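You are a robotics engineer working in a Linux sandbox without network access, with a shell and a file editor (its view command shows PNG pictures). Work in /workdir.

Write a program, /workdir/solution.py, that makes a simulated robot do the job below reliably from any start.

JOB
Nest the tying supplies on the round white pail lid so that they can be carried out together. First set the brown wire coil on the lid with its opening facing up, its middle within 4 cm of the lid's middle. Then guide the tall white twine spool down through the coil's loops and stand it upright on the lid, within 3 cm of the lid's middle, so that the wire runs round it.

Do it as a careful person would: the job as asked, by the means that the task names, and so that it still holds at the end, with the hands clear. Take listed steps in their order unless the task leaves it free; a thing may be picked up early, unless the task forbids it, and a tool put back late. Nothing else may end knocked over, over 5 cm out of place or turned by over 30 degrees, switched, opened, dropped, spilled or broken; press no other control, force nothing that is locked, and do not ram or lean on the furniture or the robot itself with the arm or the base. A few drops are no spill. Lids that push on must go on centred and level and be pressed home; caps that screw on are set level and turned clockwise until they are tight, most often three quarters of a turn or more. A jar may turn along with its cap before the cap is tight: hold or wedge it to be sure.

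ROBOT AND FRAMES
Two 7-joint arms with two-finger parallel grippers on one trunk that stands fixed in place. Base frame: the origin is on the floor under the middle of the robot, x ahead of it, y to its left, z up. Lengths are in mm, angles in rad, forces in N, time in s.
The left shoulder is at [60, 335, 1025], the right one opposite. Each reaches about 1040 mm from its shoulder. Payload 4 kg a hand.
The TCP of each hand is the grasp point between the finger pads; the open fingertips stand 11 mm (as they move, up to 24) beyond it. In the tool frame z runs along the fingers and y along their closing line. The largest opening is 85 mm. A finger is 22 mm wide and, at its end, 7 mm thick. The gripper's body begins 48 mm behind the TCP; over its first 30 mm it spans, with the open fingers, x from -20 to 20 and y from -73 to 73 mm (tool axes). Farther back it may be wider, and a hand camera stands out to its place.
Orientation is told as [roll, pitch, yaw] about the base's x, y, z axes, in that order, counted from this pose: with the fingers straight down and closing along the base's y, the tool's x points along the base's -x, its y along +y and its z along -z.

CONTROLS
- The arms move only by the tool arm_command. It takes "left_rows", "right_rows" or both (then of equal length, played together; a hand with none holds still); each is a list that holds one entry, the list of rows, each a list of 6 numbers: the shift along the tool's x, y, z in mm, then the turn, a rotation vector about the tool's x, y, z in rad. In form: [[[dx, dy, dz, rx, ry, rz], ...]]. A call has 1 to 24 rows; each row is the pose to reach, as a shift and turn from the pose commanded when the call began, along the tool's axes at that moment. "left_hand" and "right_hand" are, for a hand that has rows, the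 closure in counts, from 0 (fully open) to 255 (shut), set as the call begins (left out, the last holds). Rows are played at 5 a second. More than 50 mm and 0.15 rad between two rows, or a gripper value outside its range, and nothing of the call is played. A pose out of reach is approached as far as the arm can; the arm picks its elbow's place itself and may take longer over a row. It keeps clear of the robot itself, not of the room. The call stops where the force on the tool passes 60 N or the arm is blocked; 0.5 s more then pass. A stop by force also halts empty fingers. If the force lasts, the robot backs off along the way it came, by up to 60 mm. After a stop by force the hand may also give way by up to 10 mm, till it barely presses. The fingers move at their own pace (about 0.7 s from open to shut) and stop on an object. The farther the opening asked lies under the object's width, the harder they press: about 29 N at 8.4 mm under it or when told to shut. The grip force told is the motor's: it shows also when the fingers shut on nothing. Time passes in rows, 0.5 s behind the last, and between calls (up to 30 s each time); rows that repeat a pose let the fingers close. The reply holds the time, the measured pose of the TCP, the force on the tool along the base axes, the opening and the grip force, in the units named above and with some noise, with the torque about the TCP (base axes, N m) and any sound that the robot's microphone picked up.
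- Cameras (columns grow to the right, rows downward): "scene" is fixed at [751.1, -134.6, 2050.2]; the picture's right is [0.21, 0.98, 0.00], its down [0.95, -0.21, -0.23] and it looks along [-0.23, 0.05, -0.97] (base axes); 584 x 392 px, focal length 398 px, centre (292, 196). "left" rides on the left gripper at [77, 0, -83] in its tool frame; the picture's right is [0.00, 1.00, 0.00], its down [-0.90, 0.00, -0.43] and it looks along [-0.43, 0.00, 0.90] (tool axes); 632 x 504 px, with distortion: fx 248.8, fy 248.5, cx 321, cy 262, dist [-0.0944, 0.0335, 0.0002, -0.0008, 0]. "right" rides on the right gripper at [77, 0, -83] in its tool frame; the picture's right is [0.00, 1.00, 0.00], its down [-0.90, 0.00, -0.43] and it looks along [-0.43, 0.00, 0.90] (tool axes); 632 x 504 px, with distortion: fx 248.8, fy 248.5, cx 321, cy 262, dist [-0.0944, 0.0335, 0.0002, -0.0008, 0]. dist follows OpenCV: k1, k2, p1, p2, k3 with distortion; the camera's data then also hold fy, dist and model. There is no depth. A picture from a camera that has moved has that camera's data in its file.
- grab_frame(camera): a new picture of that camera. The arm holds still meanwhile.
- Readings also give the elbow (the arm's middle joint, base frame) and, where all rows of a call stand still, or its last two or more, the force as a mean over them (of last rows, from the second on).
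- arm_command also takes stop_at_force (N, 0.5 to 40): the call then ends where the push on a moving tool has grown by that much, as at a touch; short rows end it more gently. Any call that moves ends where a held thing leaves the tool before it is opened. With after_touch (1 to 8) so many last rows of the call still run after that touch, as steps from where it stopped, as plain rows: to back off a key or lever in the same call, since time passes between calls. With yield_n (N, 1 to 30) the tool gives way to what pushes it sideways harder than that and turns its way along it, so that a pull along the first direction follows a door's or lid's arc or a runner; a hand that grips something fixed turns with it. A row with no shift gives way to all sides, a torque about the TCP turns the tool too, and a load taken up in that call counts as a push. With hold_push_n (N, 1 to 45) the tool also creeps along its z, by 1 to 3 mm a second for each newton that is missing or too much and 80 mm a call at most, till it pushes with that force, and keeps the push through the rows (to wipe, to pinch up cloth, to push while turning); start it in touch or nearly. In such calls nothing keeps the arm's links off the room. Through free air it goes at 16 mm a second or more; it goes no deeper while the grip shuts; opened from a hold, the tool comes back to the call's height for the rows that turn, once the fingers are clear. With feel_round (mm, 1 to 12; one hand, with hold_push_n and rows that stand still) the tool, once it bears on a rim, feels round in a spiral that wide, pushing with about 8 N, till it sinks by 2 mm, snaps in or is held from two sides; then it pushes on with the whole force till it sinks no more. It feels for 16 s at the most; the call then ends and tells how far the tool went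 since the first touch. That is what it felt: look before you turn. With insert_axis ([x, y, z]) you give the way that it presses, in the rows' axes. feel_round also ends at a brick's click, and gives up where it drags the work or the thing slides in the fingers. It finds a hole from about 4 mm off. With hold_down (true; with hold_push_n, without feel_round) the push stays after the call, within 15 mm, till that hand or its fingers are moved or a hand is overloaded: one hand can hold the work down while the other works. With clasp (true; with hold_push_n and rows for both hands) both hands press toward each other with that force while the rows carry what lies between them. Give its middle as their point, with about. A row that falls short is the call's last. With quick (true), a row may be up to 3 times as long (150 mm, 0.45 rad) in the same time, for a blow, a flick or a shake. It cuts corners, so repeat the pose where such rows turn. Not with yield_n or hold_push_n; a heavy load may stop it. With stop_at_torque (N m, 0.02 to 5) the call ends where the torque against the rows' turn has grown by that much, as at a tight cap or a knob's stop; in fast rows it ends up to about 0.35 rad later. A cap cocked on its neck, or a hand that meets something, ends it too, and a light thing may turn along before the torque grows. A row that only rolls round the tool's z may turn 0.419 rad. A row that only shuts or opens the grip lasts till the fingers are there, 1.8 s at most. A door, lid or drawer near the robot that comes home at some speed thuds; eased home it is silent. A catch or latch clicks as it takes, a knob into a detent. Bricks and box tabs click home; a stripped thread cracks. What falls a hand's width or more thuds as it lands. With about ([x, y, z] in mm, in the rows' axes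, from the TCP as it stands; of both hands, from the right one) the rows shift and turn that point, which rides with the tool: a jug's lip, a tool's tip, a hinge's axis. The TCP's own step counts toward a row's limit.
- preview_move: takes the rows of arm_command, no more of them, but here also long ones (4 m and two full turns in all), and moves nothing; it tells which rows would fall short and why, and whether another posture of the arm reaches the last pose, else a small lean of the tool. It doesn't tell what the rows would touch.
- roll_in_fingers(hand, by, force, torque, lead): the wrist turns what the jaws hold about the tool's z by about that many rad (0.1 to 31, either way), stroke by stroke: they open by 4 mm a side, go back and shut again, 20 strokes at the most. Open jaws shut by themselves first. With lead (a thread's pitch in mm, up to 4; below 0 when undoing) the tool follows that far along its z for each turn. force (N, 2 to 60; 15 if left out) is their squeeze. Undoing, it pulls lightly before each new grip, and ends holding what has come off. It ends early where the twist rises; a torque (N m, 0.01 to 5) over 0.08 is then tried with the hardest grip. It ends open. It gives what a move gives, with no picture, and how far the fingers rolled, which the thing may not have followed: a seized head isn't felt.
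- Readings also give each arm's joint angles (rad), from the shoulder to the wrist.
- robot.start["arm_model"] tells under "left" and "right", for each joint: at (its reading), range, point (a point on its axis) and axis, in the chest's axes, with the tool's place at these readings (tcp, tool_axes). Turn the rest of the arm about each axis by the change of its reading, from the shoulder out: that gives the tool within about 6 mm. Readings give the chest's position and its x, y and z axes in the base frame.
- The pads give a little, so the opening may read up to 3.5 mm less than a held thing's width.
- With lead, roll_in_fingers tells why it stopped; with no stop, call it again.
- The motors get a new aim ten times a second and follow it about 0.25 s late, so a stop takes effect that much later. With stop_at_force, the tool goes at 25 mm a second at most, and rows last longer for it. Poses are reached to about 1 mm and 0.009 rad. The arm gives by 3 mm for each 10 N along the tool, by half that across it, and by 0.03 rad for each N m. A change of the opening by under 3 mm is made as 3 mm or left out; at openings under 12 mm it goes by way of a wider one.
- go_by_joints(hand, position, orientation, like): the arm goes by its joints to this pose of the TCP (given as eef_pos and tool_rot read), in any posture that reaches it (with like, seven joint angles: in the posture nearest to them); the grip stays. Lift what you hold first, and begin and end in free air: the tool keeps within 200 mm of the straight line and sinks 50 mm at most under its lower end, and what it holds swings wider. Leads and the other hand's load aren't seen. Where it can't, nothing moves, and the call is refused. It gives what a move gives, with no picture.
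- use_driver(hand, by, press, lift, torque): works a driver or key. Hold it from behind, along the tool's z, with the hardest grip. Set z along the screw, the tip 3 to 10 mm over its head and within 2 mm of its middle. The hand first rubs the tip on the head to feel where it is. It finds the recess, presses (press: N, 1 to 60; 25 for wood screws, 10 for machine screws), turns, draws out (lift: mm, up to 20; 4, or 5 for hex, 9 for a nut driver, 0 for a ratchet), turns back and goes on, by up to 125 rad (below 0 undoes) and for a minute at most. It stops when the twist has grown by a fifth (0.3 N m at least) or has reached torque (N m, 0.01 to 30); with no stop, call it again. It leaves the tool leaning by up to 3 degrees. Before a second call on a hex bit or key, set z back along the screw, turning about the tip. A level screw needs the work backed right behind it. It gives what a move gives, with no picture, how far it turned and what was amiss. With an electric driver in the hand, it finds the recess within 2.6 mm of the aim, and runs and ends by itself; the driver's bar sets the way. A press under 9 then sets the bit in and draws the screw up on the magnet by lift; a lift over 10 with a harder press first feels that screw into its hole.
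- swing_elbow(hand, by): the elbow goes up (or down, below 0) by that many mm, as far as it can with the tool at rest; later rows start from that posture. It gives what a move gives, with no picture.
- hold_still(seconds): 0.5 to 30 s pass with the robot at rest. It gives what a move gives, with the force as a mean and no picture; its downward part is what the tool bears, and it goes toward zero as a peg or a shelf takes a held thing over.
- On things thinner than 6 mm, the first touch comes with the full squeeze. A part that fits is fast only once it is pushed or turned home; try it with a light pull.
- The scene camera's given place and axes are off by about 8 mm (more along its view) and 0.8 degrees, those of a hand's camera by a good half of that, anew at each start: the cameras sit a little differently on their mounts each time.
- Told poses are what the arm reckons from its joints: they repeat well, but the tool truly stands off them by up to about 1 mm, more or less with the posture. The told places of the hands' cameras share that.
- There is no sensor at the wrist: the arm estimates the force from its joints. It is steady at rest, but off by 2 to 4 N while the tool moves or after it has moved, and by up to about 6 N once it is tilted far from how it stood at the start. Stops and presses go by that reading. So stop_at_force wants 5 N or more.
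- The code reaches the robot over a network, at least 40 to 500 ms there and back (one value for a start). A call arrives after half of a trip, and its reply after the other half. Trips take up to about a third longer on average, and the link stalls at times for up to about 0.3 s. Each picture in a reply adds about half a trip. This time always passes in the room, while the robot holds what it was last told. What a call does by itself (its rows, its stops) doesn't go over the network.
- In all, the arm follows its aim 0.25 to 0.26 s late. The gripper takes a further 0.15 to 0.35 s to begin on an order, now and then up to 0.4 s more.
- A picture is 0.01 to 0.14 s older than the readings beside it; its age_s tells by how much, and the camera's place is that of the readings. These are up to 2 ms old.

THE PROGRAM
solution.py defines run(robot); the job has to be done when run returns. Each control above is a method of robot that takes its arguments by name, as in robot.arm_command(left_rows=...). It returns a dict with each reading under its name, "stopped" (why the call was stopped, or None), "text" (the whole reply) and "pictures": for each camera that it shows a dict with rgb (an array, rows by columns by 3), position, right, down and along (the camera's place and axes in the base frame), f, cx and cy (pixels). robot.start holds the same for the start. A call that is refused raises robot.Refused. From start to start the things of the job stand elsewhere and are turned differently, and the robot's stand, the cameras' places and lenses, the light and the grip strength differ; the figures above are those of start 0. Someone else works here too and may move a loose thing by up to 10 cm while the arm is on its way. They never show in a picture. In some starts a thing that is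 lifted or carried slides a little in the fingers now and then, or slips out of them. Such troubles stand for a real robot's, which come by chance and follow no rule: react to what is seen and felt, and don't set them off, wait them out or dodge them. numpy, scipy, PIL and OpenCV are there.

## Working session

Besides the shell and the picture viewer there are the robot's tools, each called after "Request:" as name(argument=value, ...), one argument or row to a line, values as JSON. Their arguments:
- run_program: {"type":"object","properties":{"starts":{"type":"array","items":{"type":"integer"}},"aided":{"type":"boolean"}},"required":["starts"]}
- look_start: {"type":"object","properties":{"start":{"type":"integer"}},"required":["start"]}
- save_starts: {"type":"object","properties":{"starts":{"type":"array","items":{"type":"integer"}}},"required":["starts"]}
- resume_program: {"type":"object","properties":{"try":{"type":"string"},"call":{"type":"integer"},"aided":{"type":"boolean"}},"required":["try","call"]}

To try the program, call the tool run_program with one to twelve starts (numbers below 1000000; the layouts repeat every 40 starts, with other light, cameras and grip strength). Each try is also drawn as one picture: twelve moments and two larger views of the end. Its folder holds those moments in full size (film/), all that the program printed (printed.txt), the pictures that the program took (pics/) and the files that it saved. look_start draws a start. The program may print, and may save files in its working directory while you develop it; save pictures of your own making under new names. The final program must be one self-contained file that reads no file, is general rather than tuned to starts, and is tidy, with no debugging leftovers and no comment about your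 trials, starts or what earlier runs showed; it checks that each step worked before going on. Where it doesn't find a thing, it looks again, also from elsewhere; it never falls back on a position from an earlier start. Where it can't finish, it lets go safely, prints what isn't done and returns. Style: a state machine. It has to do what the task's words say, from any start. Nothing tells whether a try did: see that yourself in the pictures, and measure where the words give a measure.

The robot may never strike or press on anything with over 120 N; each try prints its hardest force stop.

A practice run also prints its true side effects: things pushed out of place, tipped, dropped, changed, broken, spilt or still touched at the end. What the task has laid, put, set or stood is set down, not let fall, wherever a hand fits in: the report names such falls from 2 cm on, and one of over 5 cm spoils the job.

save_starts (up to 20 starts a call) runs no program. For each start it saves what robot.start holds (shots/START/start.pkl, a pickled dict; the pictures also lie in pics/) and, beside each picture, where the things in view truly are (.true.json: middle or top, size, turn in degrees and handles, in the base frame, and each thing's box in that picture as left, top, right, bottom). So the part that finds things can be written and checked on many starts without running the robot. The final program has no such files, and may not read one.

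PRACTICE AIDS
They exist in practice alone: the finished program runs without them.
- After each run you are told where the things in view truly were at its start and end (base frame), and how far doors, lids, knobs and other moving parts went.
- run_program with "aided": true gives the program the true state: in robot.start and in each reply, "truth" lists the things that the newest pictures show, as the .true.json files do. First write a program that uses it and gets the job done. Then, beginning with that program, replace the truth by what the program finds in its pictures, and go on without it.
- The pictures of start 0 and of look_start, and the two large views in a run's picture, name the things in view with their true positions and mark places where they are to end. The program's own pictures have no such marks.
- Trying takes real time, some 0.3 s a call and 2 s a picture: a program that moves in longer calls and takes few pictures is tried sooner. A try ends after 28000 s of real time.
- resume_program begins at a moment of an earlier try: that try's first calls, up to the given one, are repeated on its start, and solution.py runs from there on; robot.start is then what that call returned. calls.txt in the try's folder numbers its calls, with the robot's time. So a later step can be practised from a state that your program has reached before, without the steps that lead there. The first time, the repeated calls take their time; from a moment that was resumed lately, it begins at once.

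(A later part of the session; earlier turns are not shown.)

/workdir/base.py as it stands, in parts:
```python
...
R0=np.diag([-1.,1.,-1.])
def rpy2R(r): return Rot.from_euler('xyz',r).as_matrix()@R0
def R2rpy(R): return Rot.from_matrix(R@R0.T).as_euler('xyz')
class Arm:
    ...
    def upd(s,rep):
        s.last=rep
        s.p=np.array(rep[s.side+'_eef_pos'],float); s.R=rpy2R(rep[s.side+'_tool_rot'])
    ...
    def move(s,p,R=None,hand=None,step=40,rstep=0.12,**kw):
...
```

View /workdir/runs/003_start4/film.png

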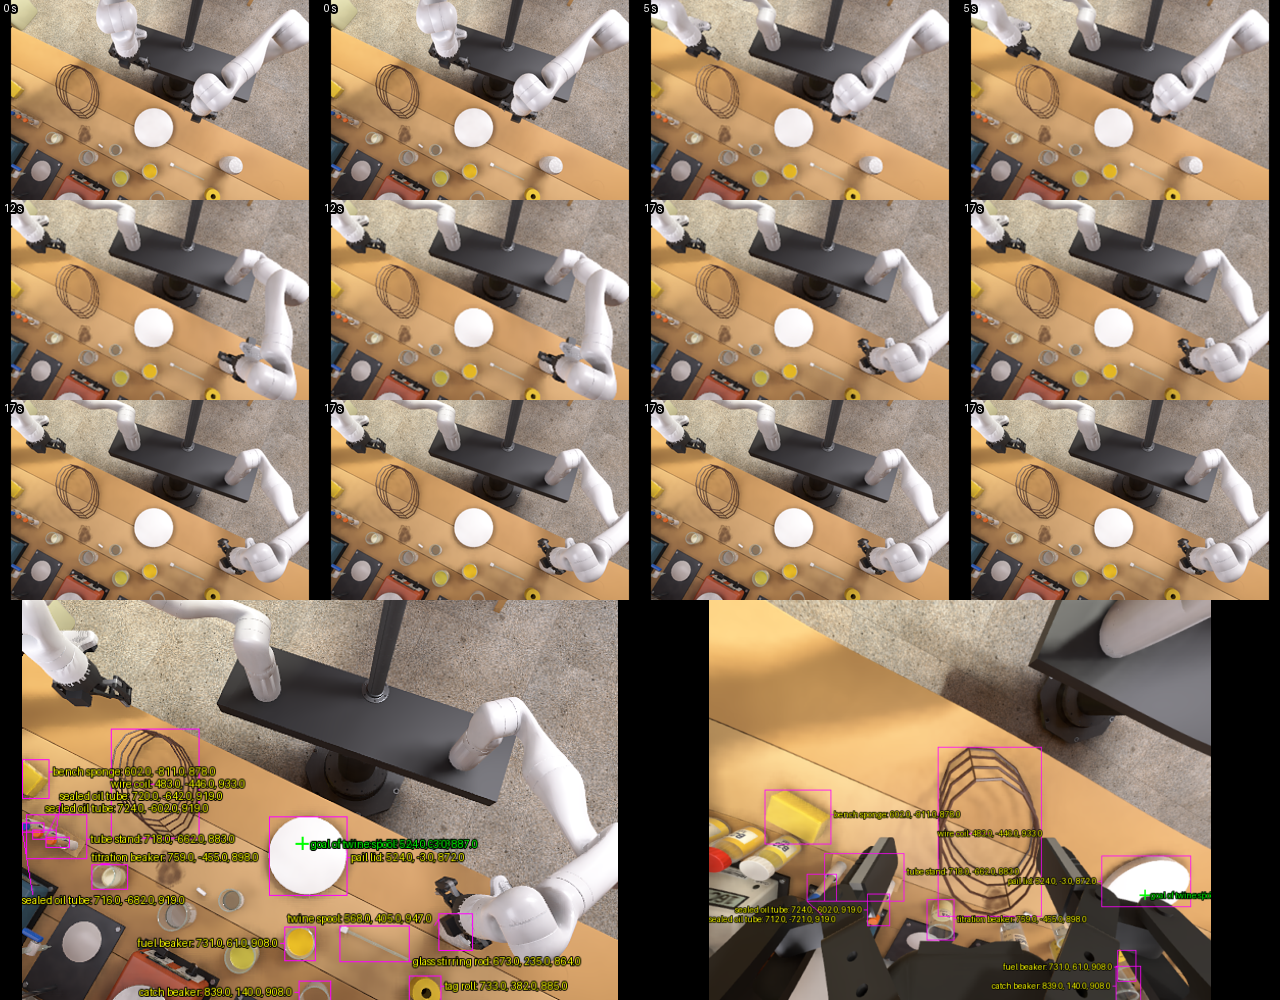

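```bash
cd /workdir; cat > mont.py <<'E'
import sys
from PIL import Image
out=sys.argv[1]; cols=int(sys.argv[2]); sc=float(sys.argv[3]); fs=sys.argv[4:]
ims=[Image.open(f).convert('RGB') for f in fs]
w=int(max(i.width for i in ims)*sc);h=int(max(i.height for i in ims)*sc)
M=Image.new('RGB',(w*cols,h*((len(ims)+cols-1)//cols)))
for k,i in enumerate(ims):
    M.paste(i.resize((int(i.width*sc),int(i.height*sc)),Image.LANCZOS),((k%cols)*w,(k//cols)*h))
M.save(out)
E
P=runs/003_start4/pics; python3 mont.py a.png 2 1.3 $P/004_right.png $P/007_right.png $P/019_left.png $P/021_left.png
```

```text
(no output)
```

View /workdir/a.png

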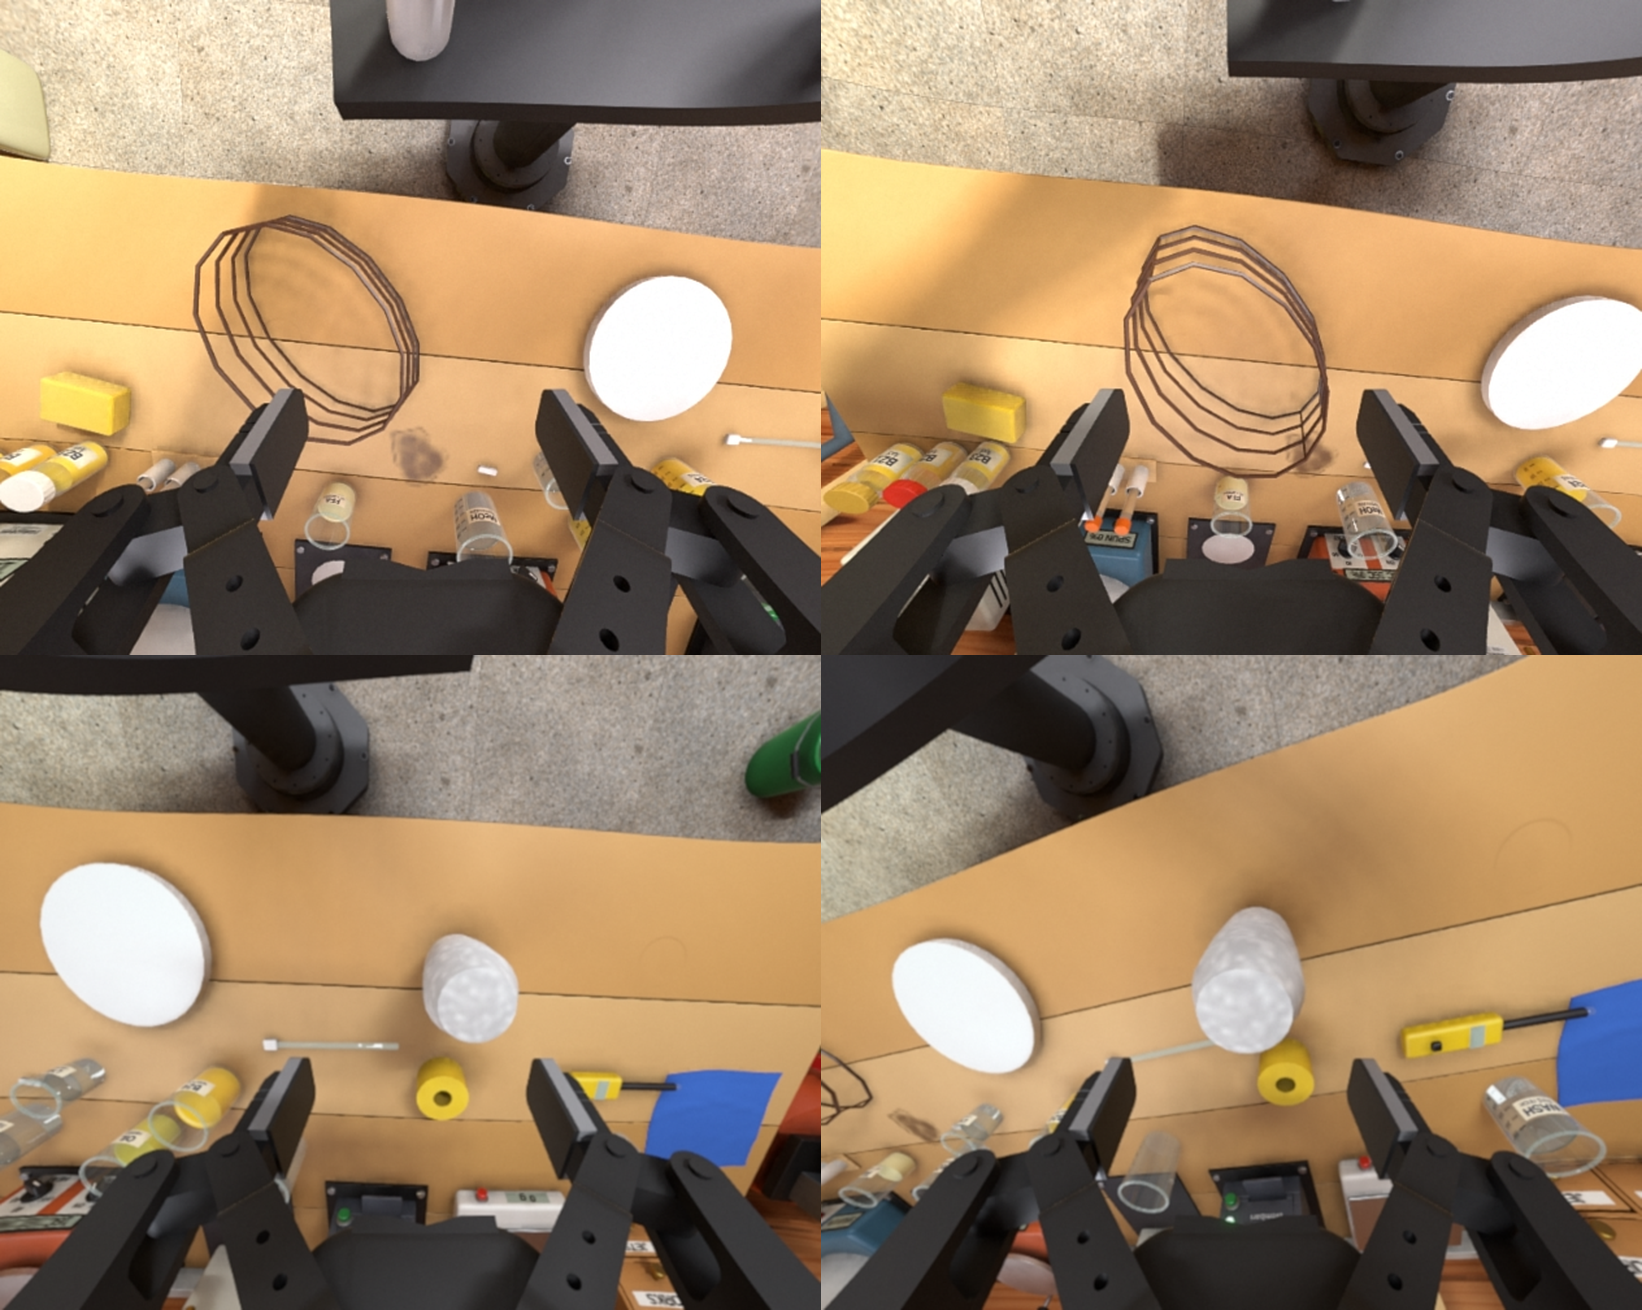

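```bash
cd /workdir; cat >> base.py <<'E'
class Kin:
    def __init__(s,start,side):
        m=start['arm_model'][side]
        s.c=np.array(start['chest position'],float)
        s.at=np.array(m['at']); s.lim=np.array(m['range']); s.pt=np.array(m['point']); s.ax=np.array(m['axis'])
        s.ax/=np.linalg.norm(s.ax,axis=1)[:,None]
        s.tcp=np.array(m['tcp']); s.Rt=np.array(m['tool_axes']).T
    def fk(s,q):
        R=np.eye(3); t=np.zeros(3); P=[];A=[]
        Rs=Rot.from_rotvec(s.ax*(q-s.at)[:,None]).as_matrix()
        for i in range(7):
            P.append(R@s.pt[i]+t+s.c); A.append(R@s.ax[i])
            t=t+R@(s.pt[i]-Rs[i]@s.pt[i]); R=R@Rs[i]
        return R@s.tcp+t+s.c,R@s.Rt,np.array(P),np.array(A)
    def ik(s,p,R,q0,it=100,marg=0.05):
        q=np.array(q0,float); lo=s.lim[:,0]+marg; hi=s.lim[:,1]-marg
        for k in range(it):
            pp,RR,P,A=s.fk(q)
            e=np.r_[(p-pp)/300,Rot.from_matrix(R@RR.T).as_rotvec()]
            if np.linalg.norm(e)<1e-3: return q,True
            J=np.r_[np.cross(A,pp-P).T/300,A.T]
            for _ in range(3):
                dq=J.T@np.linalg.solve(J@J.T+1e-3*np.eye(6),e)
                bad=((q>=hi)&(dq>0))|((q<=lo)&(dq<0))
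                if not bad.any(): break
                J[:,bad]=0
            dq*=min(1,0.3/np.abs(dq).max())
            q=np.clip(q+dq,lo,hi)
        return q,False
def toolR(azim,tilt,spin=0):
    return Rot.from_euler('z',azim).as_matrix()@Rot.from_euler('y',-tilt).as_matrix()@Rot.from_euler('z',spin).as_matrix()@R0
E
cat > ex2.py <<'E'
def run(robot):
    T={t['name']:t for t in robot.start['truth']}
    R=Arm(robot,'right'); L=Arm(robot,'left')
    c=np.array(T['wire coil']['centre']); l=np.array(T['pail lid']['centre']); s=np.array(T['twine spool']['centre'])
    def view(A,tgt,az,tilt,dist,spin):
        Rm=toolR(az,tilt,spin)
        p=tgt-Rm[:,2]*dist-Rm@np.array([77,0,-83.])
        try:
            rep=robot.go_by_joints(hand=A.side,position=list(p),orientation=list(R2rpy(Rm)))
            A.upd(rep); print(A.side,np.round(p),A.p,rep[A.side+'_joint angles'],rep['stopped'],rep['t'])
            robot.grab_frame(camera=A.side)
        except robot.Refused as e: print('refused',np.round(p),e)
    print(robot.preview_move(right_rows=[[[0,0,-100,0,0,0],[-200,0,-100,0,0,0],[-400,0,-100,0,0,0],[0,0,0,0,0,-1]]]))
    rep=R.move([R.p[0]+150,R.p[1],1230],rpy2R([0,0.3,0])); print(rep['text'][-500:])
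    view(R,c,0,0.5,330,0)
    view(R,c,0,0.9,330,0)
    view(R,c,0,1.4,330,0)
    view(R,c,-0.6,1.4,330,0)
    view(R,c,-0.6,1.0,330,0)
    view(R,c,-0.9,0.5,330,0)
    view(R,c,0,0.3,330,0)
    view(L,s,0,0.5,300,0)
    view(L,s,0,1.0,260,0)
    view(L,s,0,1.5,230,0)
    view(L,s,0,0.7,300,0)
    view(L,l,-0.7,0.7,260,0)
    view(L,l+[0,0,20],-0.5,1.4,290,0)
E
cat base.py ex2.py > solution.py
```

```text
(no output)
```

Request:
run_program(
  starts=[3],
  aided=true,
)

```text
start 3: the program ran to its end; ended at 40 s after 24 calls; force stops 0; side effects: none; picture: runs/004_start3/film.png
truly, at the start (base frame, mm): wire coil middle [738.0, -463.0, 933.0], turned -55.0 degrees; pail lid middle [711.0, 45.0, 872.0], turned -159.0 degrees; twine spool middle [636.0, 476.0, 947.0], turned -113.0 degrees
truly, at the end (base frame, mm): wire coil middle [738.0, -463.0, 933.0], turned -55.0 degrees; pail lid middle [711.0, 45.0, 872.0], turned -159.0 degrees; twine spool middle [636.0, 476.0, 947.0], turned -113.0 degrees; fuel beaker middle [903.0, 144.0, 908.0], turned -88.0 degrees; lye beaker middle [901.0, -56.0, 895.0], turned -88.0 degrees; glass stirring rod middle [820.0, 308.0, 864.0], turned -176.0 degrees; oil beaker middle [997.0, 38.0, 908.0], turned -88.0 degrees; magnetic stir bar middle [925.0, -145.0, 864.0], turned -98.0 degrees; catch beaker middle [999.0, 239.0, 908.0], turned -88.0 degrees; sealed oil tube middle [991.0, -513.0, 919.0], turned -178.0 degrees; sealed oil tube middle [993.0, -552.0, 919.0], turned -178.0 degrees; titration beaker middle [1005.0, -362.0, 898.0], turned -88.0 degrees; sealed oil tube middle [995.0, -592.0, 919.0], turned -178.0 degrees; methanol beaker middle [996.0, -152.0, 908.0], turned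 -88.0 degrees; sealed oil tube middle [996.0, -632.0, 919.0], turned -178.0 degrees
truly, parts that move: acidity meter switch slides from 0 (shut) to 12 (open) mm: -0 at the start, -0 to -0 on the way, -0 at the end
)', 'right hand would fall short': 'row 2, 3, 4 (row 2: joint 6 at its end (1 is at the shoulder); short by 95.0 mm and 0.0 rad; another posture of the arm reaches the last pose)', 'truth': [{'name': 'wire coil', 'centre': [738.0, -463.0, 933.0], 'size': [308.0, 183.0, 147.0], 'yaw': -55.0, 'tilt': 0, 'foot_top_z': [859.0, 1006.0]}, {'name': 'pail lid', 'centre': [711.0, 45.0, 872.0], 'size': [204.0, 204.0, 24.0], 'yaw': -159.0, 'tilt': 0, 'foot_top_z': [860.0, 884.0]}, {'name': 'twine spool', 'centre': [636.0, 476.0, 947.0], 'size': [80.0, 80.0, 175.0], 'yaw': -113.0, 'tilt': 0, 'foot_top_z': [860.0, 1035.0]}], 'pictures': {}}
right -> [ 587.1 -142.4 1230. ] got [ 513.  -141.9 1171.7] [0.001 0.15  0.   ] F [0.6, 3.0, -1.6] w 85.2 0.1 []
t_torque: [-0.38, 0.29, 0.0]
right_gripper_width: 85.2
right_gripper_force: 0.1
right_joint angles: [0.272, 0.613, -0.246, 0.623, 0.077, 2.053, 2.686]
right_elbow: [292.9, -270.8, 1369.8]
right hand out of reach, approached as far as the arm can: row 3 (row 3: joint 6 at its end (1 is at the shoulder); short by 18.0 mm and 0.035 rad)
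right joints allow a turn about the tool's z of: [5.934, -0.349]
chest position: [-0.0, 0.1, 1024.8]
chest axes: [[1.0, 0.0, 0.0], [0.0, 1.0, 0.0], [0.0, 0.0, 1.0]]
right [ 687. -463. 1187.] [ 686.7 -463.  1186.4] [-0.768, 0.791, -1.52, 0.904, 1.016, 1.503, 2.899] None 6.3
right [ 592. -463. 1147.] [ 592.  -462.9 1147. ] [-1.506, 0.677, -1.799, 1.833, 1.155, 0.716, 2.496] None 9.8
refused [ 508. -463. 1051.] it found no way there; nothing moved
right [ 548. -333. 1051.] [ 548.2 -332.6 1050.9] [-1.667, -1.204, -1.487, 2.32, 0.29, -0.229, 1.651] None 15.8
right [ 601. -369. 1131.] [ 600.4 -369.1 1130.9] [-1.836, -0.463, -1.688, 1.868, 0.278, 0.368, 2.248] None 18.8
right [ 706. -423. 1187.] [ 706.7 -422.6 1186.3] [-0.033, 0.67, -0.232, 0.579, 0.562, 1.613, 2.222] None 24.5
refused [ 739. -463. 1192.] it found no way there; nothing moved
left [ 600.  476. 1174.] [ 599.7  476.2 1174.6] [-1.079, 0.799, -1.812, 1.255, 1.052, 1.497, 2.749] None 28.6
left [ 529.  476. 1107.] [ 528.5  476.  1107.1] [-1.754, 0.791, -1.927, 2.143, 1.496, 0.586, 2.213] None 32.4
refused [ 495.  476. 1034.] it found no way there; nothing moved
left [ 555.  476. 1163.] [ 555.3  476.1 1162.4] [-1.408, 0.813, -1.995, 1.648, 1.101, 1.21, 2.602] None 35.5
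left [ 669.   81. 1057.] [ 668.9   79.8 1056.7] [-0.428, 1.014, -1.642, 1.475, 1.316, 1.038, 2.679] None 39.1
refused [ 543.  137. 1003.] it found no way there; nothing moved
```

```bash
cd /workdir; D=$(ls -d runs/* | tail -1); cat $D/printed.txt; ls $D/pics/*.png
```

```text
{'stopped': None, 'text': 'right hand would fall short: row 2, 3, 4 (row 2: joint 6 at its end (1 is at the shoulder); short by 95.0 mm and 0.0 rad; another posture of the arm reaches the last pose)', 'right hand would fall short': 'row 2, 3, 4 (row 2: joint 6 at its end (1 is at the shoulder); short by 95.0 mm and 0.0 rad; another posture of the arm reaches the last pose)', 'truth': [{'name': 'wire coil', 'centre': [738.0, -463.0, 933.0], 'size': [308.0, 183.0, 147.0], 'yaw': -55.0, 'tilt': 0, 'foot_top_z': [859.0, 1006.0]}, {'name': 'pail lid', 'centre': [711.0, 45.0, 872.0], 'size': [204.0, 204.0, 24.0], 'yaw': -159.0, 'tilt': 0, 'foot_top_z': [860.0, 884.0]}, {'name': 'twine spool', 'centre': [636.0, 476.0, 947.0], 'size': [80.0, 80.0, 175.0], 'yaw': -113.0, 'tilt': 0, 'foot_top_z': [860.0, 1035.0]}], 'pictures': {}}
right -> [ 587.1 -142.4 1230. ] got [ 513.  -141.9 1171.7] [0.001 0.15  0.   ] F [0.6, 3.0, -1.6] w 85.2 0.1 []
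t_torque: [-0.38, 0.29, 0.0]
right_gripper_width: 85.2
right_gripper_force: 0.1
right_joint angles: [0.272, 0.613, -0.246, 0.623, 0.077, 2.053, 2.686]
right_elbow: [292.9, -270.8, 1369.8]
right hand out of reach, approached as far as the arm can: row 3 (row 3: joint 6 at its end (1 is at the shoulder); short by 18.0 mm and 0.035 rad)
right joints allow a turn about the tool's z of: [5.934, -0.349]
chest position: [-0.0, 0.1, 1024.8]
chest axes: [[1.0, 0.0, 0.0], [0.0, 1.0, 0.0], [0.0, 0.0, 1.0]]
right [ 687. -463. 1187.] [ 686.7 -463.  1186.4] [-0.768, 0.791, -1.52, 0.904, 1.016, 1.503, 2.899] None 6.3
right [ 592. -463. 1147.] [ 592.  -462.9 1147. ] [-1.506, 0.677, -1.799, 1.833, 1.155, 0.716, 2.496] None 9.8
refused [ 508. -463. 1051.] it found no way there; nothing moved
right [ 548. -333. 1051.] [ 548.2 -332.6 1050.9] [-1.667, -1.204, -1.487, 2.32, 0.29, -0.229, 1.651] None 15.8
right [ 601. -369. 1131.] [ 600.4 -369.1 1130.9] [-1.836, -0.463, -1.688, 1.868, 0.278, 0.368, 2.248] None 18.8
right [ 706. -423. 1187.] [ 706.7 -422.6 1186.3] [-0.033, 0.67, -0.232, 0.579, 0.562, 1.613, 2.222] None 24.5
refused [ 739. -463. 1192.] it found no way there; nothing moved
left [ 600.  476. 1174.] [ 599.7  476.2 1174.6] [-1.079, 0.799, -1.812, 1.255, 1.052, 1.497, 2.749] None 28.6
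left [ 529.  476. 1107.] [ 528.5  476.  1107.1] [-1.754, 0.791, -1.927, 2.143, 1.496, 0.586, 2.213] None 32.4
refused [ 495.  476. 1034.] it found no way there; nothing moved
left [ 555.  476. 1163.] [ 555.3  476.1 1162.4] [-1.408, 0.813, -1.995, 1.648, 1.101, 1.21, 2.602] None 35.5
left [ 669.   81. 1057.] [ 668.9   79.8 1056.7] [-0.428, 1.014, -1.642, 1.475, 1.316, 1.038, 2.679] None 39.1
refused [ 543.  137. 1003.] it found no way there; nothing moved
runs/004_start3/pics/000_left.png
runs/004_start3/pics/000_right.png
runs/004_start3/pics/000_scene.png
runs/004_start3/pics/005_right.png
runs/004_start3/pics/007_right.png
runs/004_start3/pics/011_right.png
runs/004_start3/pics/013_right.png
runs/004_start3/pics/016_right.png
runs/004_start3/pics/019_left.png
runs/004_start3/pics/022_left.png
runs/004_start3/pics/025_left.png
runs/004_start3/pics/028_left.png
```

```bash
cd /workdir; P=runs/004_start3/pics; python3 mont.py a.png 2 1.3 $P/007_right.png $P/011_right.png $P/013_right.png $P/022_left.png
```

```text
(no output)
```

View /workdir/a.png

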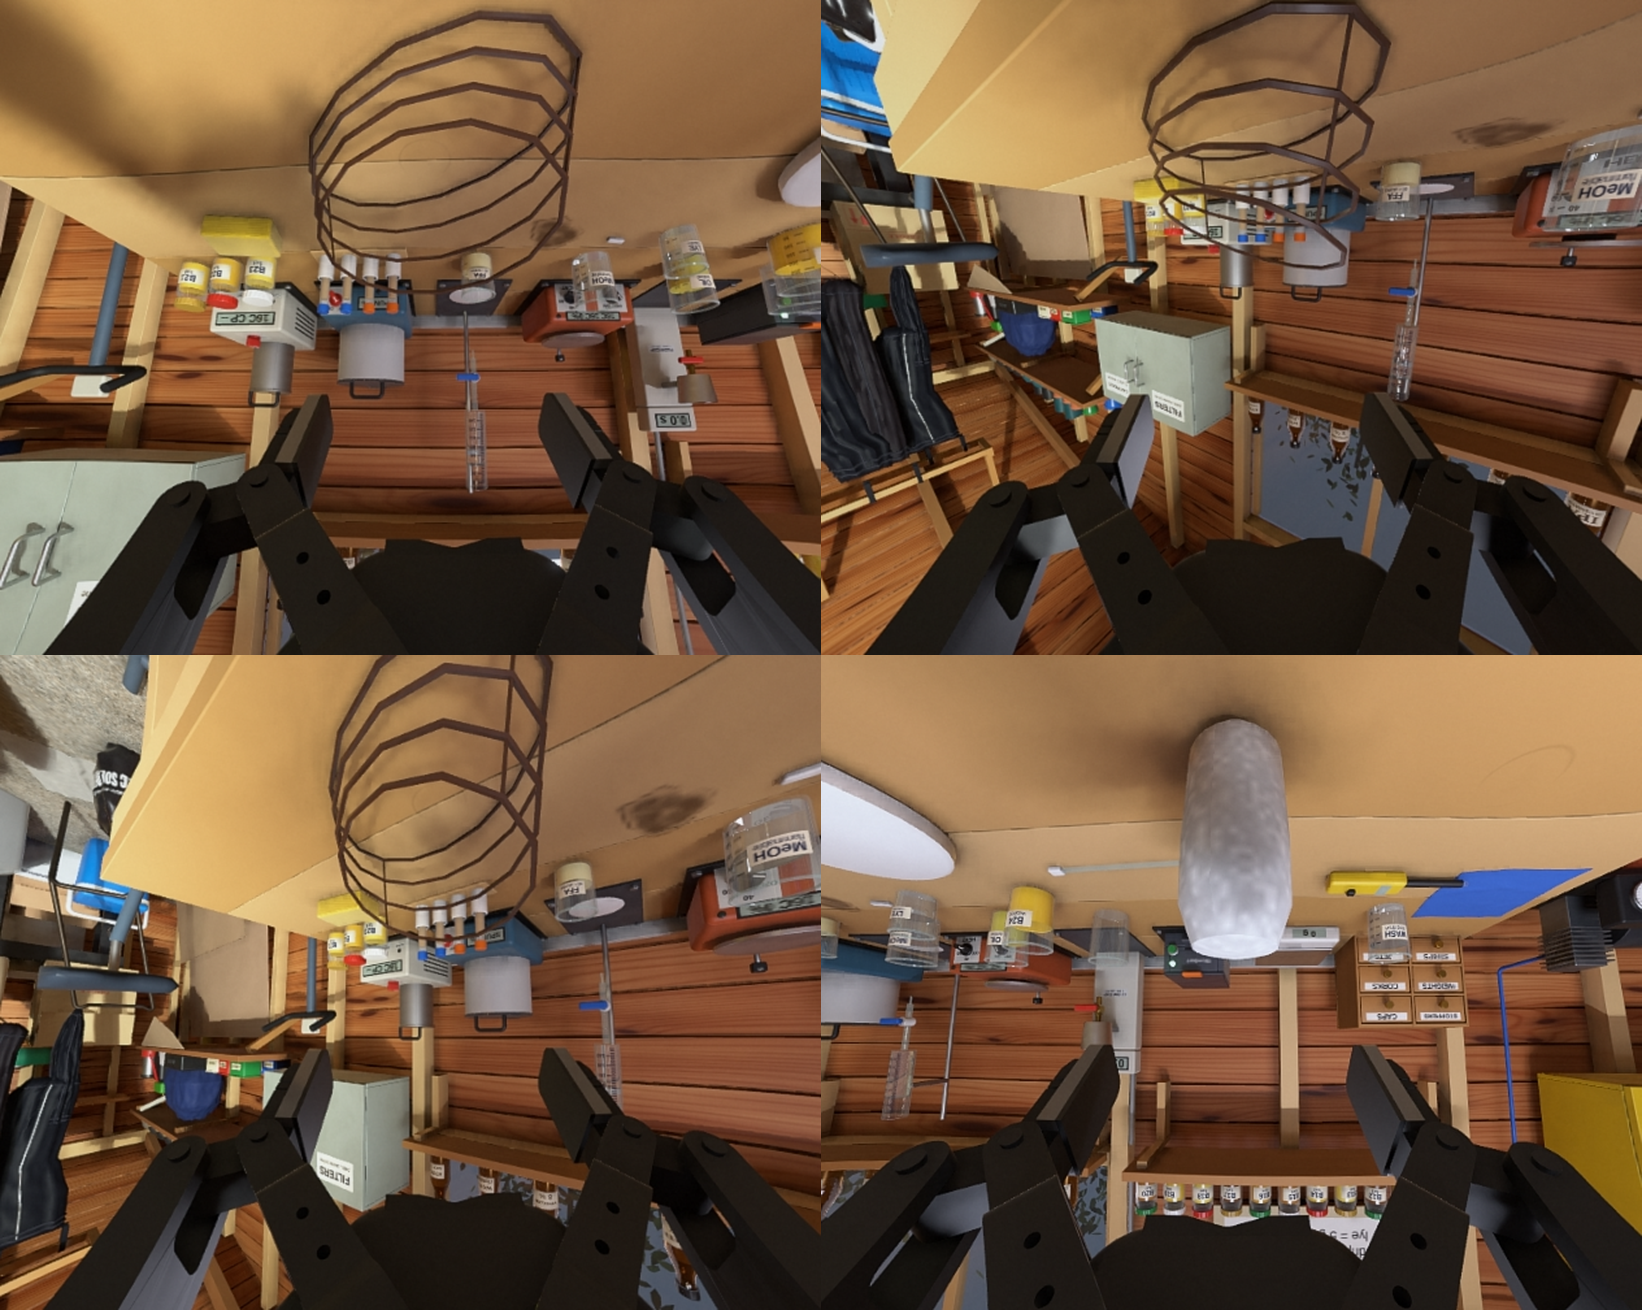

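```bash
cd /workdir; cat > crop.py <<'E'
import sys,cv2,numpy as np
out=sys.argv[1]; sc=float(sys.argv[2]); a=sys.argv[3:]
ims=[]
for i in range(0,len(a),2):
    x0,y0,x1,y1=map(int,a[i+1].split(','))
    im=cv2.imread(a[i])[y0:y1,x0:x1]
    ims.append(cv2.resize(im,None,fx=sc,fy=sc,interpolation=cv2.INTER_CUBIC))
h=max(i.shape[0] for i in ims)
cv2.imwrite(out,np.hstack([np.pad(i,((0,h-i.shape[0]),(0,4),(0,0))) for i in ims]))
E
P=runs/004_start3/pics; python3 crop.py a.png 3.5 $P/007_right.png 230,0,460,240 $P/011_right.png 235,0,450,240
```

```text
(no output)
```

View /workdir/a.png

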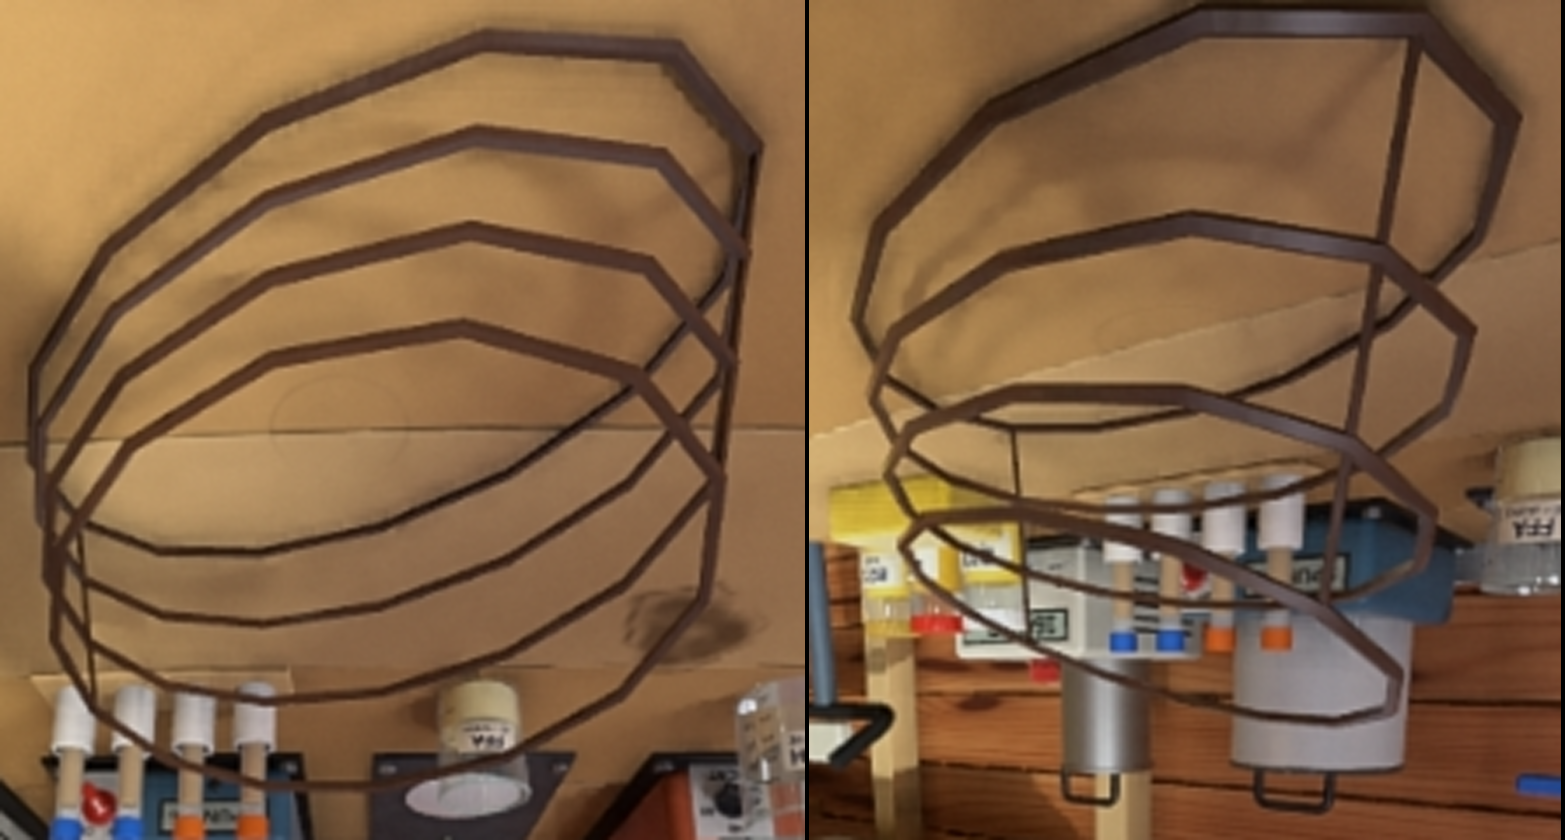

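```bash
cd /workdir; cat > vis.py <<'E'
import numpy as np, cv2, json
from scipy.spatial.transform import Rotation as Rot
from scipy.ndimage import map_coordinates
from scipy.optimize import least_squares
def load(png):
    c=json.load(open(png[:-4]+'.json')); c={k:(np.array(v,float) if isinstance(v,list) else v) for k,v in c.items()}
    c['rgb']=cv2.imread(png)[:,:,::-1].copy(); return c
def proj(c,P,d=None):
    M=np.array([c['right'],c['down'],c['along']]); X=(np.asarray(P,float)-c['position'])@M.T
    if d is not None: X=X@Rot.from_rotvec(d[3:]).as_matrix().T+d[:3]
    x=X[...,0]/X[...,2]; y=X[...,1]/X[...,2]
    if 'dist' in c:
        k1,k2,p1,p2,k3=c['dist']; r=x*x+y*y; g=1+k1*r+k2*r*r+k3*r**3
        x,y=x*g+2*p1*x*y+p2*(r+2*x*x),y*g+p1*(r+2*y*y)+2*p2*x*y
    return np.stack([c['f']*x+c['cx'],c.get('fy',c['f'])*y+c['cy']],-1)
def draw(c,segs,sc=3,box=None,d=None,col=(0,255,0)):
    im=cv2.resize(c['rgb'][:,:,::-1],None,fx=sc,fy=sc,interpolation=cv2.INTER_CUBIC)
    for a,b in segs:
        u=(proj(c,np.linspace(a,b,6),d)+0.5)*sc-0.5
        cv2.polylines(im,[np.int32(u*8)],False,col,1,cv2.LINE_AA,3)
    if box is not None: im=im[box[1]*sc:box[3]*sc,box[0]*sc:box[2]*sc]
    return im
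E
cat > fit1.py <<'E'
from vis import *
P='runs/004_start3/pics/'
cams=[load(P+n+'_right.png') for n in ['005','007','011','013','016']]
C=np.array([738,-463,860.]); yaw=np.radians(-55)
# hand-picked vertices (crop coordinates)
def px(u,v,x0): return np.array([(u+.5)/3.5-.5+x0,(v+.5)/3.5-.5])
A={0:[(757,150),(680,50),(485,40),(262,125),(105,250),(35,375)],1:[(745,255),(662,157),(476,135),(265,198),(115,315),(42,430)],2:[(733,360),(650,265),(470,230),(270,277),(122,380),(52,495)],3:[(718,480),(640,378),(463,328),(272,360),(130,445),(60,552)]}
B={0:[(1420,22),(1203,20),(990,112),(880,228),(857,320)],1:[(1385,255),(1190,222),(1003,262),(893,335),(874,397)],2:[(1350,442),(1183,395),(1015,393),(908,430),(890,472)],3:[(1325,608),(1180,545),(1022,512),(922,522),(903,548)]}
def ray(c,u):
    K=np.array([[c['f'],0,c['cx']],[0,c['fy'],c['cy']],[0,0,1]]); x=cv2.undistortPoints(np.array([[u]],float),K,c['dist'])[0,0]
    r=x[0]*c['right']+x[1]*c['down']+c['along']; return r/np.linalg.norm(r)
Rz=Rot.from_euler('z',yaw).as_matrix()
for k in range(4):
    for i in range(5):
        rs=[(cams[1]['position'],ray(cams[1],px(*A[k][i],230))),(cams[2]['position'],ray(cams[2],px(B[k][i][0]-809,B[k][i][1],235)))]
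        M=sum(np.eye(3)-np.outer(r,r) for o,r in rs); b=sum((np.eye(3)-np.outer(r,r))@o for o,r in rs); X=np.linalg.solve(M,b)
        print(k,i,np.round((X-C)@Rz,1),round(np.linalg.norm(np.cross(X-rs[0][0],rs[0][1])),1))
E
python3 fit1.py
```

```text
0 0 [-148.3    5.4    9. ] 0.7
0 1 [-135.4  -32.7   10. ] 0.4
0 2 [-94.2 -62.9   9.1] 0.4
0 3 [-33.6 -79.5   8. ] 0.5
0 4 [ 30.7 -80.2   8.8] 0.6
1 0 [-141.1    5.6   43.9] 1.1
1 1 [-127.7  -31.1   39.3] 0.5
1 2 [-89.1 -59.8  35.5] 0.8
1 3 [-34.  -77.4  34.7] 0.7
1 4 [ 28.1 -75.8  33.7] 0.4
2 0 [-133.9    4.5   78.1] 0.9
2 1 [-121.1  -29.    69.6] 0.5
2 2 [-84.6 -56.4  61.8] 0.9
2 3 [-33.5 -73.9  59.4] 0.3
2 4 [ 26.2 -71.9  58.1] 0.6
3 0 [-125.3    6.2  112.5] 0.6
3 1 [-114.5  -26.    99.4] 0.3
3 2 [-79.8 -53.6  88.1] 0.6
3 3 [-32.1 -70.4  84.2] 0.1
3 4 [ 22.4 -69.3  83.7] 1.0
```

```bash
cd /workdir; cat > fit2.py <<'E'
from vis import *
P='runs/004_start3/pics/'
cams=[load(P+n+'_right.png') for n in ['005','007','011','013','016']]
C=np.array([738,-463,860.]); yaw=np.radians(-55)
th=np.arange(14)*2*np.pi/14
def model(p):
    V=[]
    for k in range(4):
        a,b,z,t,y0,x0,t2=p[7*k:7*k+7]
        v=np.c_[a*np.cos(th),b*np.sin(th),0*th]@Rot.from_euler('xy',[t,t2]).as_matrix().T+[x0,y0,z]
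        V.append(v)
    return np.array(V)
p=np.array([150,90,3,0,0,0,0, 143,87,38,.1,0,0,0, 135,85,73,.2,0,0,0, 127,83,108,.33,0,0,0],float)
x=np.r_[p,np.zeros(6),0]
def world(x): return model(x[:28])@Rot.from_euler('z',yaw+x[34]).as_matrix().T+C
def samples(V):
    a=V;b=np.roll(V,-1,1); t=np.array([.2,.4,.6,.8])[:,None,None,None]
    return (a+(b-a)*t).reshape(-1,3),np.broadcast_to(b-a,(4,)+a.shape).reshape(-1,3)
G=[]
for c in cams:
    g=np.log(c['rgb'].astype(np.float32).sum(2)+30); G.append(cv2.GaussianBlur(cv2.morphologyEx(g,cv2.MORPH_BLACKHAT,np.ones((11,11),np.uint8)),(0,0),1.2))
for it,w in enumerate([7,6,5,4,3,3,2,2,2]):
    S,T=samples(world(x)); obs=[]
    for c,g in zip(cams,G):
        u=proj(c,S,x[28:34]); t=proj(c,S+T*.01,x[28:34])-u; t/=np.linalg.norm(t,axis=1)[:,None]; n=t[:,::-1]*[1,-1]
        o=np.arange(-w,w+.01,.25); q=u[:,None]+n[:,None]*o[:,None]
        v=map_coordinates(g,[q[...,1],q[...,0]],order=1); j=v.argmax(1); ok=(j>0)&(j<len(o)-1)&(v.max(1)>0.2)
        obs.append((ok,q[np.arange(len(j)),j],n))
    def res(x):
        S,_=samples(world(x))
        r=[((proj(c,S,x[28:34])-q)*n).sum(1)[ok] for c,(ok,q,n) in zip(cams,obs)]
        return np.r_[np.concatenate(r),x[28:31]/4,x[31:34]/.007,x[34]/.005,(x[2]-2.5)*3,x[3:7]*[500,3,3,500]]
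    s=least_squares(res,x,loss='soft_l1',f_scale=.5,x_scale='jac'); x=s.x
    print(it,len(s.fun),np.median(abs(s.fun)))
np.set_printoptions(suppress=True,precision=3,linewidth=150)
print(x[:28].reshape(4,7),x[28:]); V=model(x[:28]); print(V.min((0,1)),V.max((0,1))); print(V[3])
V=world(x); segs=[(V[k,i],V[k,(i+1)%14]) for k in range(4) for i in range(14)]+[(V[0,0],V[3,0]),(V[0,7],V[3,7])]
cv2.imwrite('a.png',np.hstack([draw(cams[i],segs,3,(230,0,460,260),x[28:34]) for i in (1,2)]))
E
python3 fit2.py
```

```text
0 829 0.6815772801230183
1 904 0.5466691114112221
2 924 0.45997761810601767
3 927 0.3988458370863743
4 886 0.3373055431457994
5 901 0.3147706476222479
6 888 0.27386559410223343
7 898 0.27246758938772375
8 892 0.26128641534635544
[[148.995  89.306   2.515   0.     -0.242   0.91   -0.003]
 [140.9    86.289  38.871   0.127  -0.447   1.124  -0.003]
 [135.161  88.835  71.06    0.297  -4.037  -0.344  -0.018]
 [125.213  83.918 110.668   0.399  -0.385   1.565   0.002]] [ 9.945 -1.255  8.287 -0.003 -0.009 -0.005 -0.003]
[-148.084  -87.308    2.038] [149.904  86.825 142.54 ]
[[ 126.777   -0.385  110.415]
 [ 114.406   33.16   124.6  ]
 [  79.685   60.06   136.025]
 [  29.491   74.989  142.428]
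 [ -26.233   74.989  142.54 ]
 [ -76.452   60.06   136.34 ]
 [-111.219   33.16   125.055]
 [-123.648   -0.385  110.921]
 [-111.276  -33.929   96.737]
 [ -76.555  -60.83    85.311]
 [ -26.362  -75.759   78.908]
 [  29.363  -75.759   78.796]
 [  79.582  -60.83    84.996]
 [ 114.349  -33.929   96.281]]
```

View /workdir/a.png

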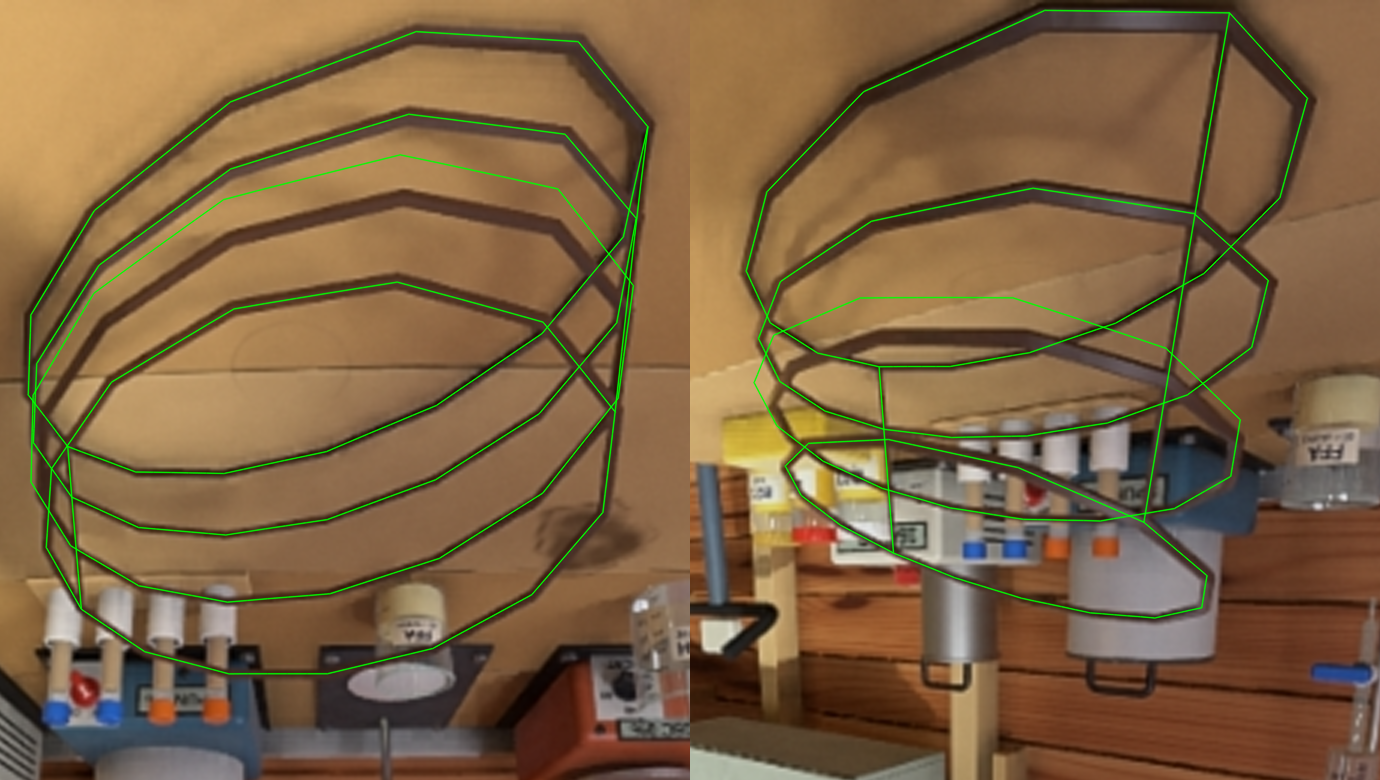

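```bash
cd /workdir; sed -i 's/^p=np.array.*/p=np.array([150,90,3,0,0,0,0, 142,88,39,.13,0,0,0, 134,86,75,.26,0,0,0, 126,84,111,.39,0,0,0],float)/; s/^x=np.r_\[p,np.zeros(6),0\]/x=np.r_[p,5,-1,6,-.003,-.009,-.005,0]/; s/(x\[2\]-2.5)\*3/(x[2]-3)*3,(x[0]-151)*10/; s/\[7,6,5,4,3,3,2,2,2\]/[5,5,4,4,3,3,2,2,2,2,2]/' fit2.py; python3 fit2.py | tail -22
cat > fit3.py <<'E'
from vis import *
P='runs/004_start3/pics/'
C=np.array([636,476,860.])
prof=[(30,0),(38,25),(40,90),(38,150),(28,175)]
out=[]
for n,box in [('022',(250,30,390,250)),('025',(250,30,390,250)),('019',(250,30,390,250))]:
    c=load(P+n+'_left.png'); th=np.linspace(0,2*np.pi,25); segs=[]
    for r,z in prof:
        V=C+np.c_[r*np.cos(th),r*np.sin(th),0*th+z]; segs+=list(zip(V[:-1],V[1:]))
    out.append(draw(c,segs,4,box))
cv2.imwrite('b.png',np.hstack(out))
E
python3 fit3.py
```

```text
8 987 0.25814270398210676
9 985 0.25342976871296585
10 985 0.2541768481990266
[[150.993  90.532   1.985   0.     -0.239   0.985  -0.001]
 [142.878  87.45   38.573   0.129  -0.51    1.141  -0.002]
 [135.03   85.424  74.898   0.264  -0.486   1.437   0.002]
 [126.975  85.074 111.206   0.402  -0.554   1.592   0.002]] [10.36  -2.764 12.785 -0.001 -0.009 -0.007 -0.003]
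[-150.008  -88.501    1.813] [151.977  88.024 143.696]
[[ 128.567   -0.554  110.915]
 [ 116.025   33.421  125.375]
 [  80.819   60.666  137.028]
 [  29.921   75.786  143.567]
 [ -26.589   75.786  143.696]
 [ -77.516   60.666  137.391]
 [-112.776   33.421  125.899]
 [-125.383   -0.554  111.497]
 [-112.842  -34.528   97.038]
 [ -77.636  -61.774   85.385]
 [ -26.737  -76.894   78.846]
 [  29.772  -76.894   78.716]
 [  80.7    -61.774   85.022]
 [ 115.959  -34.528   96.514]]
```

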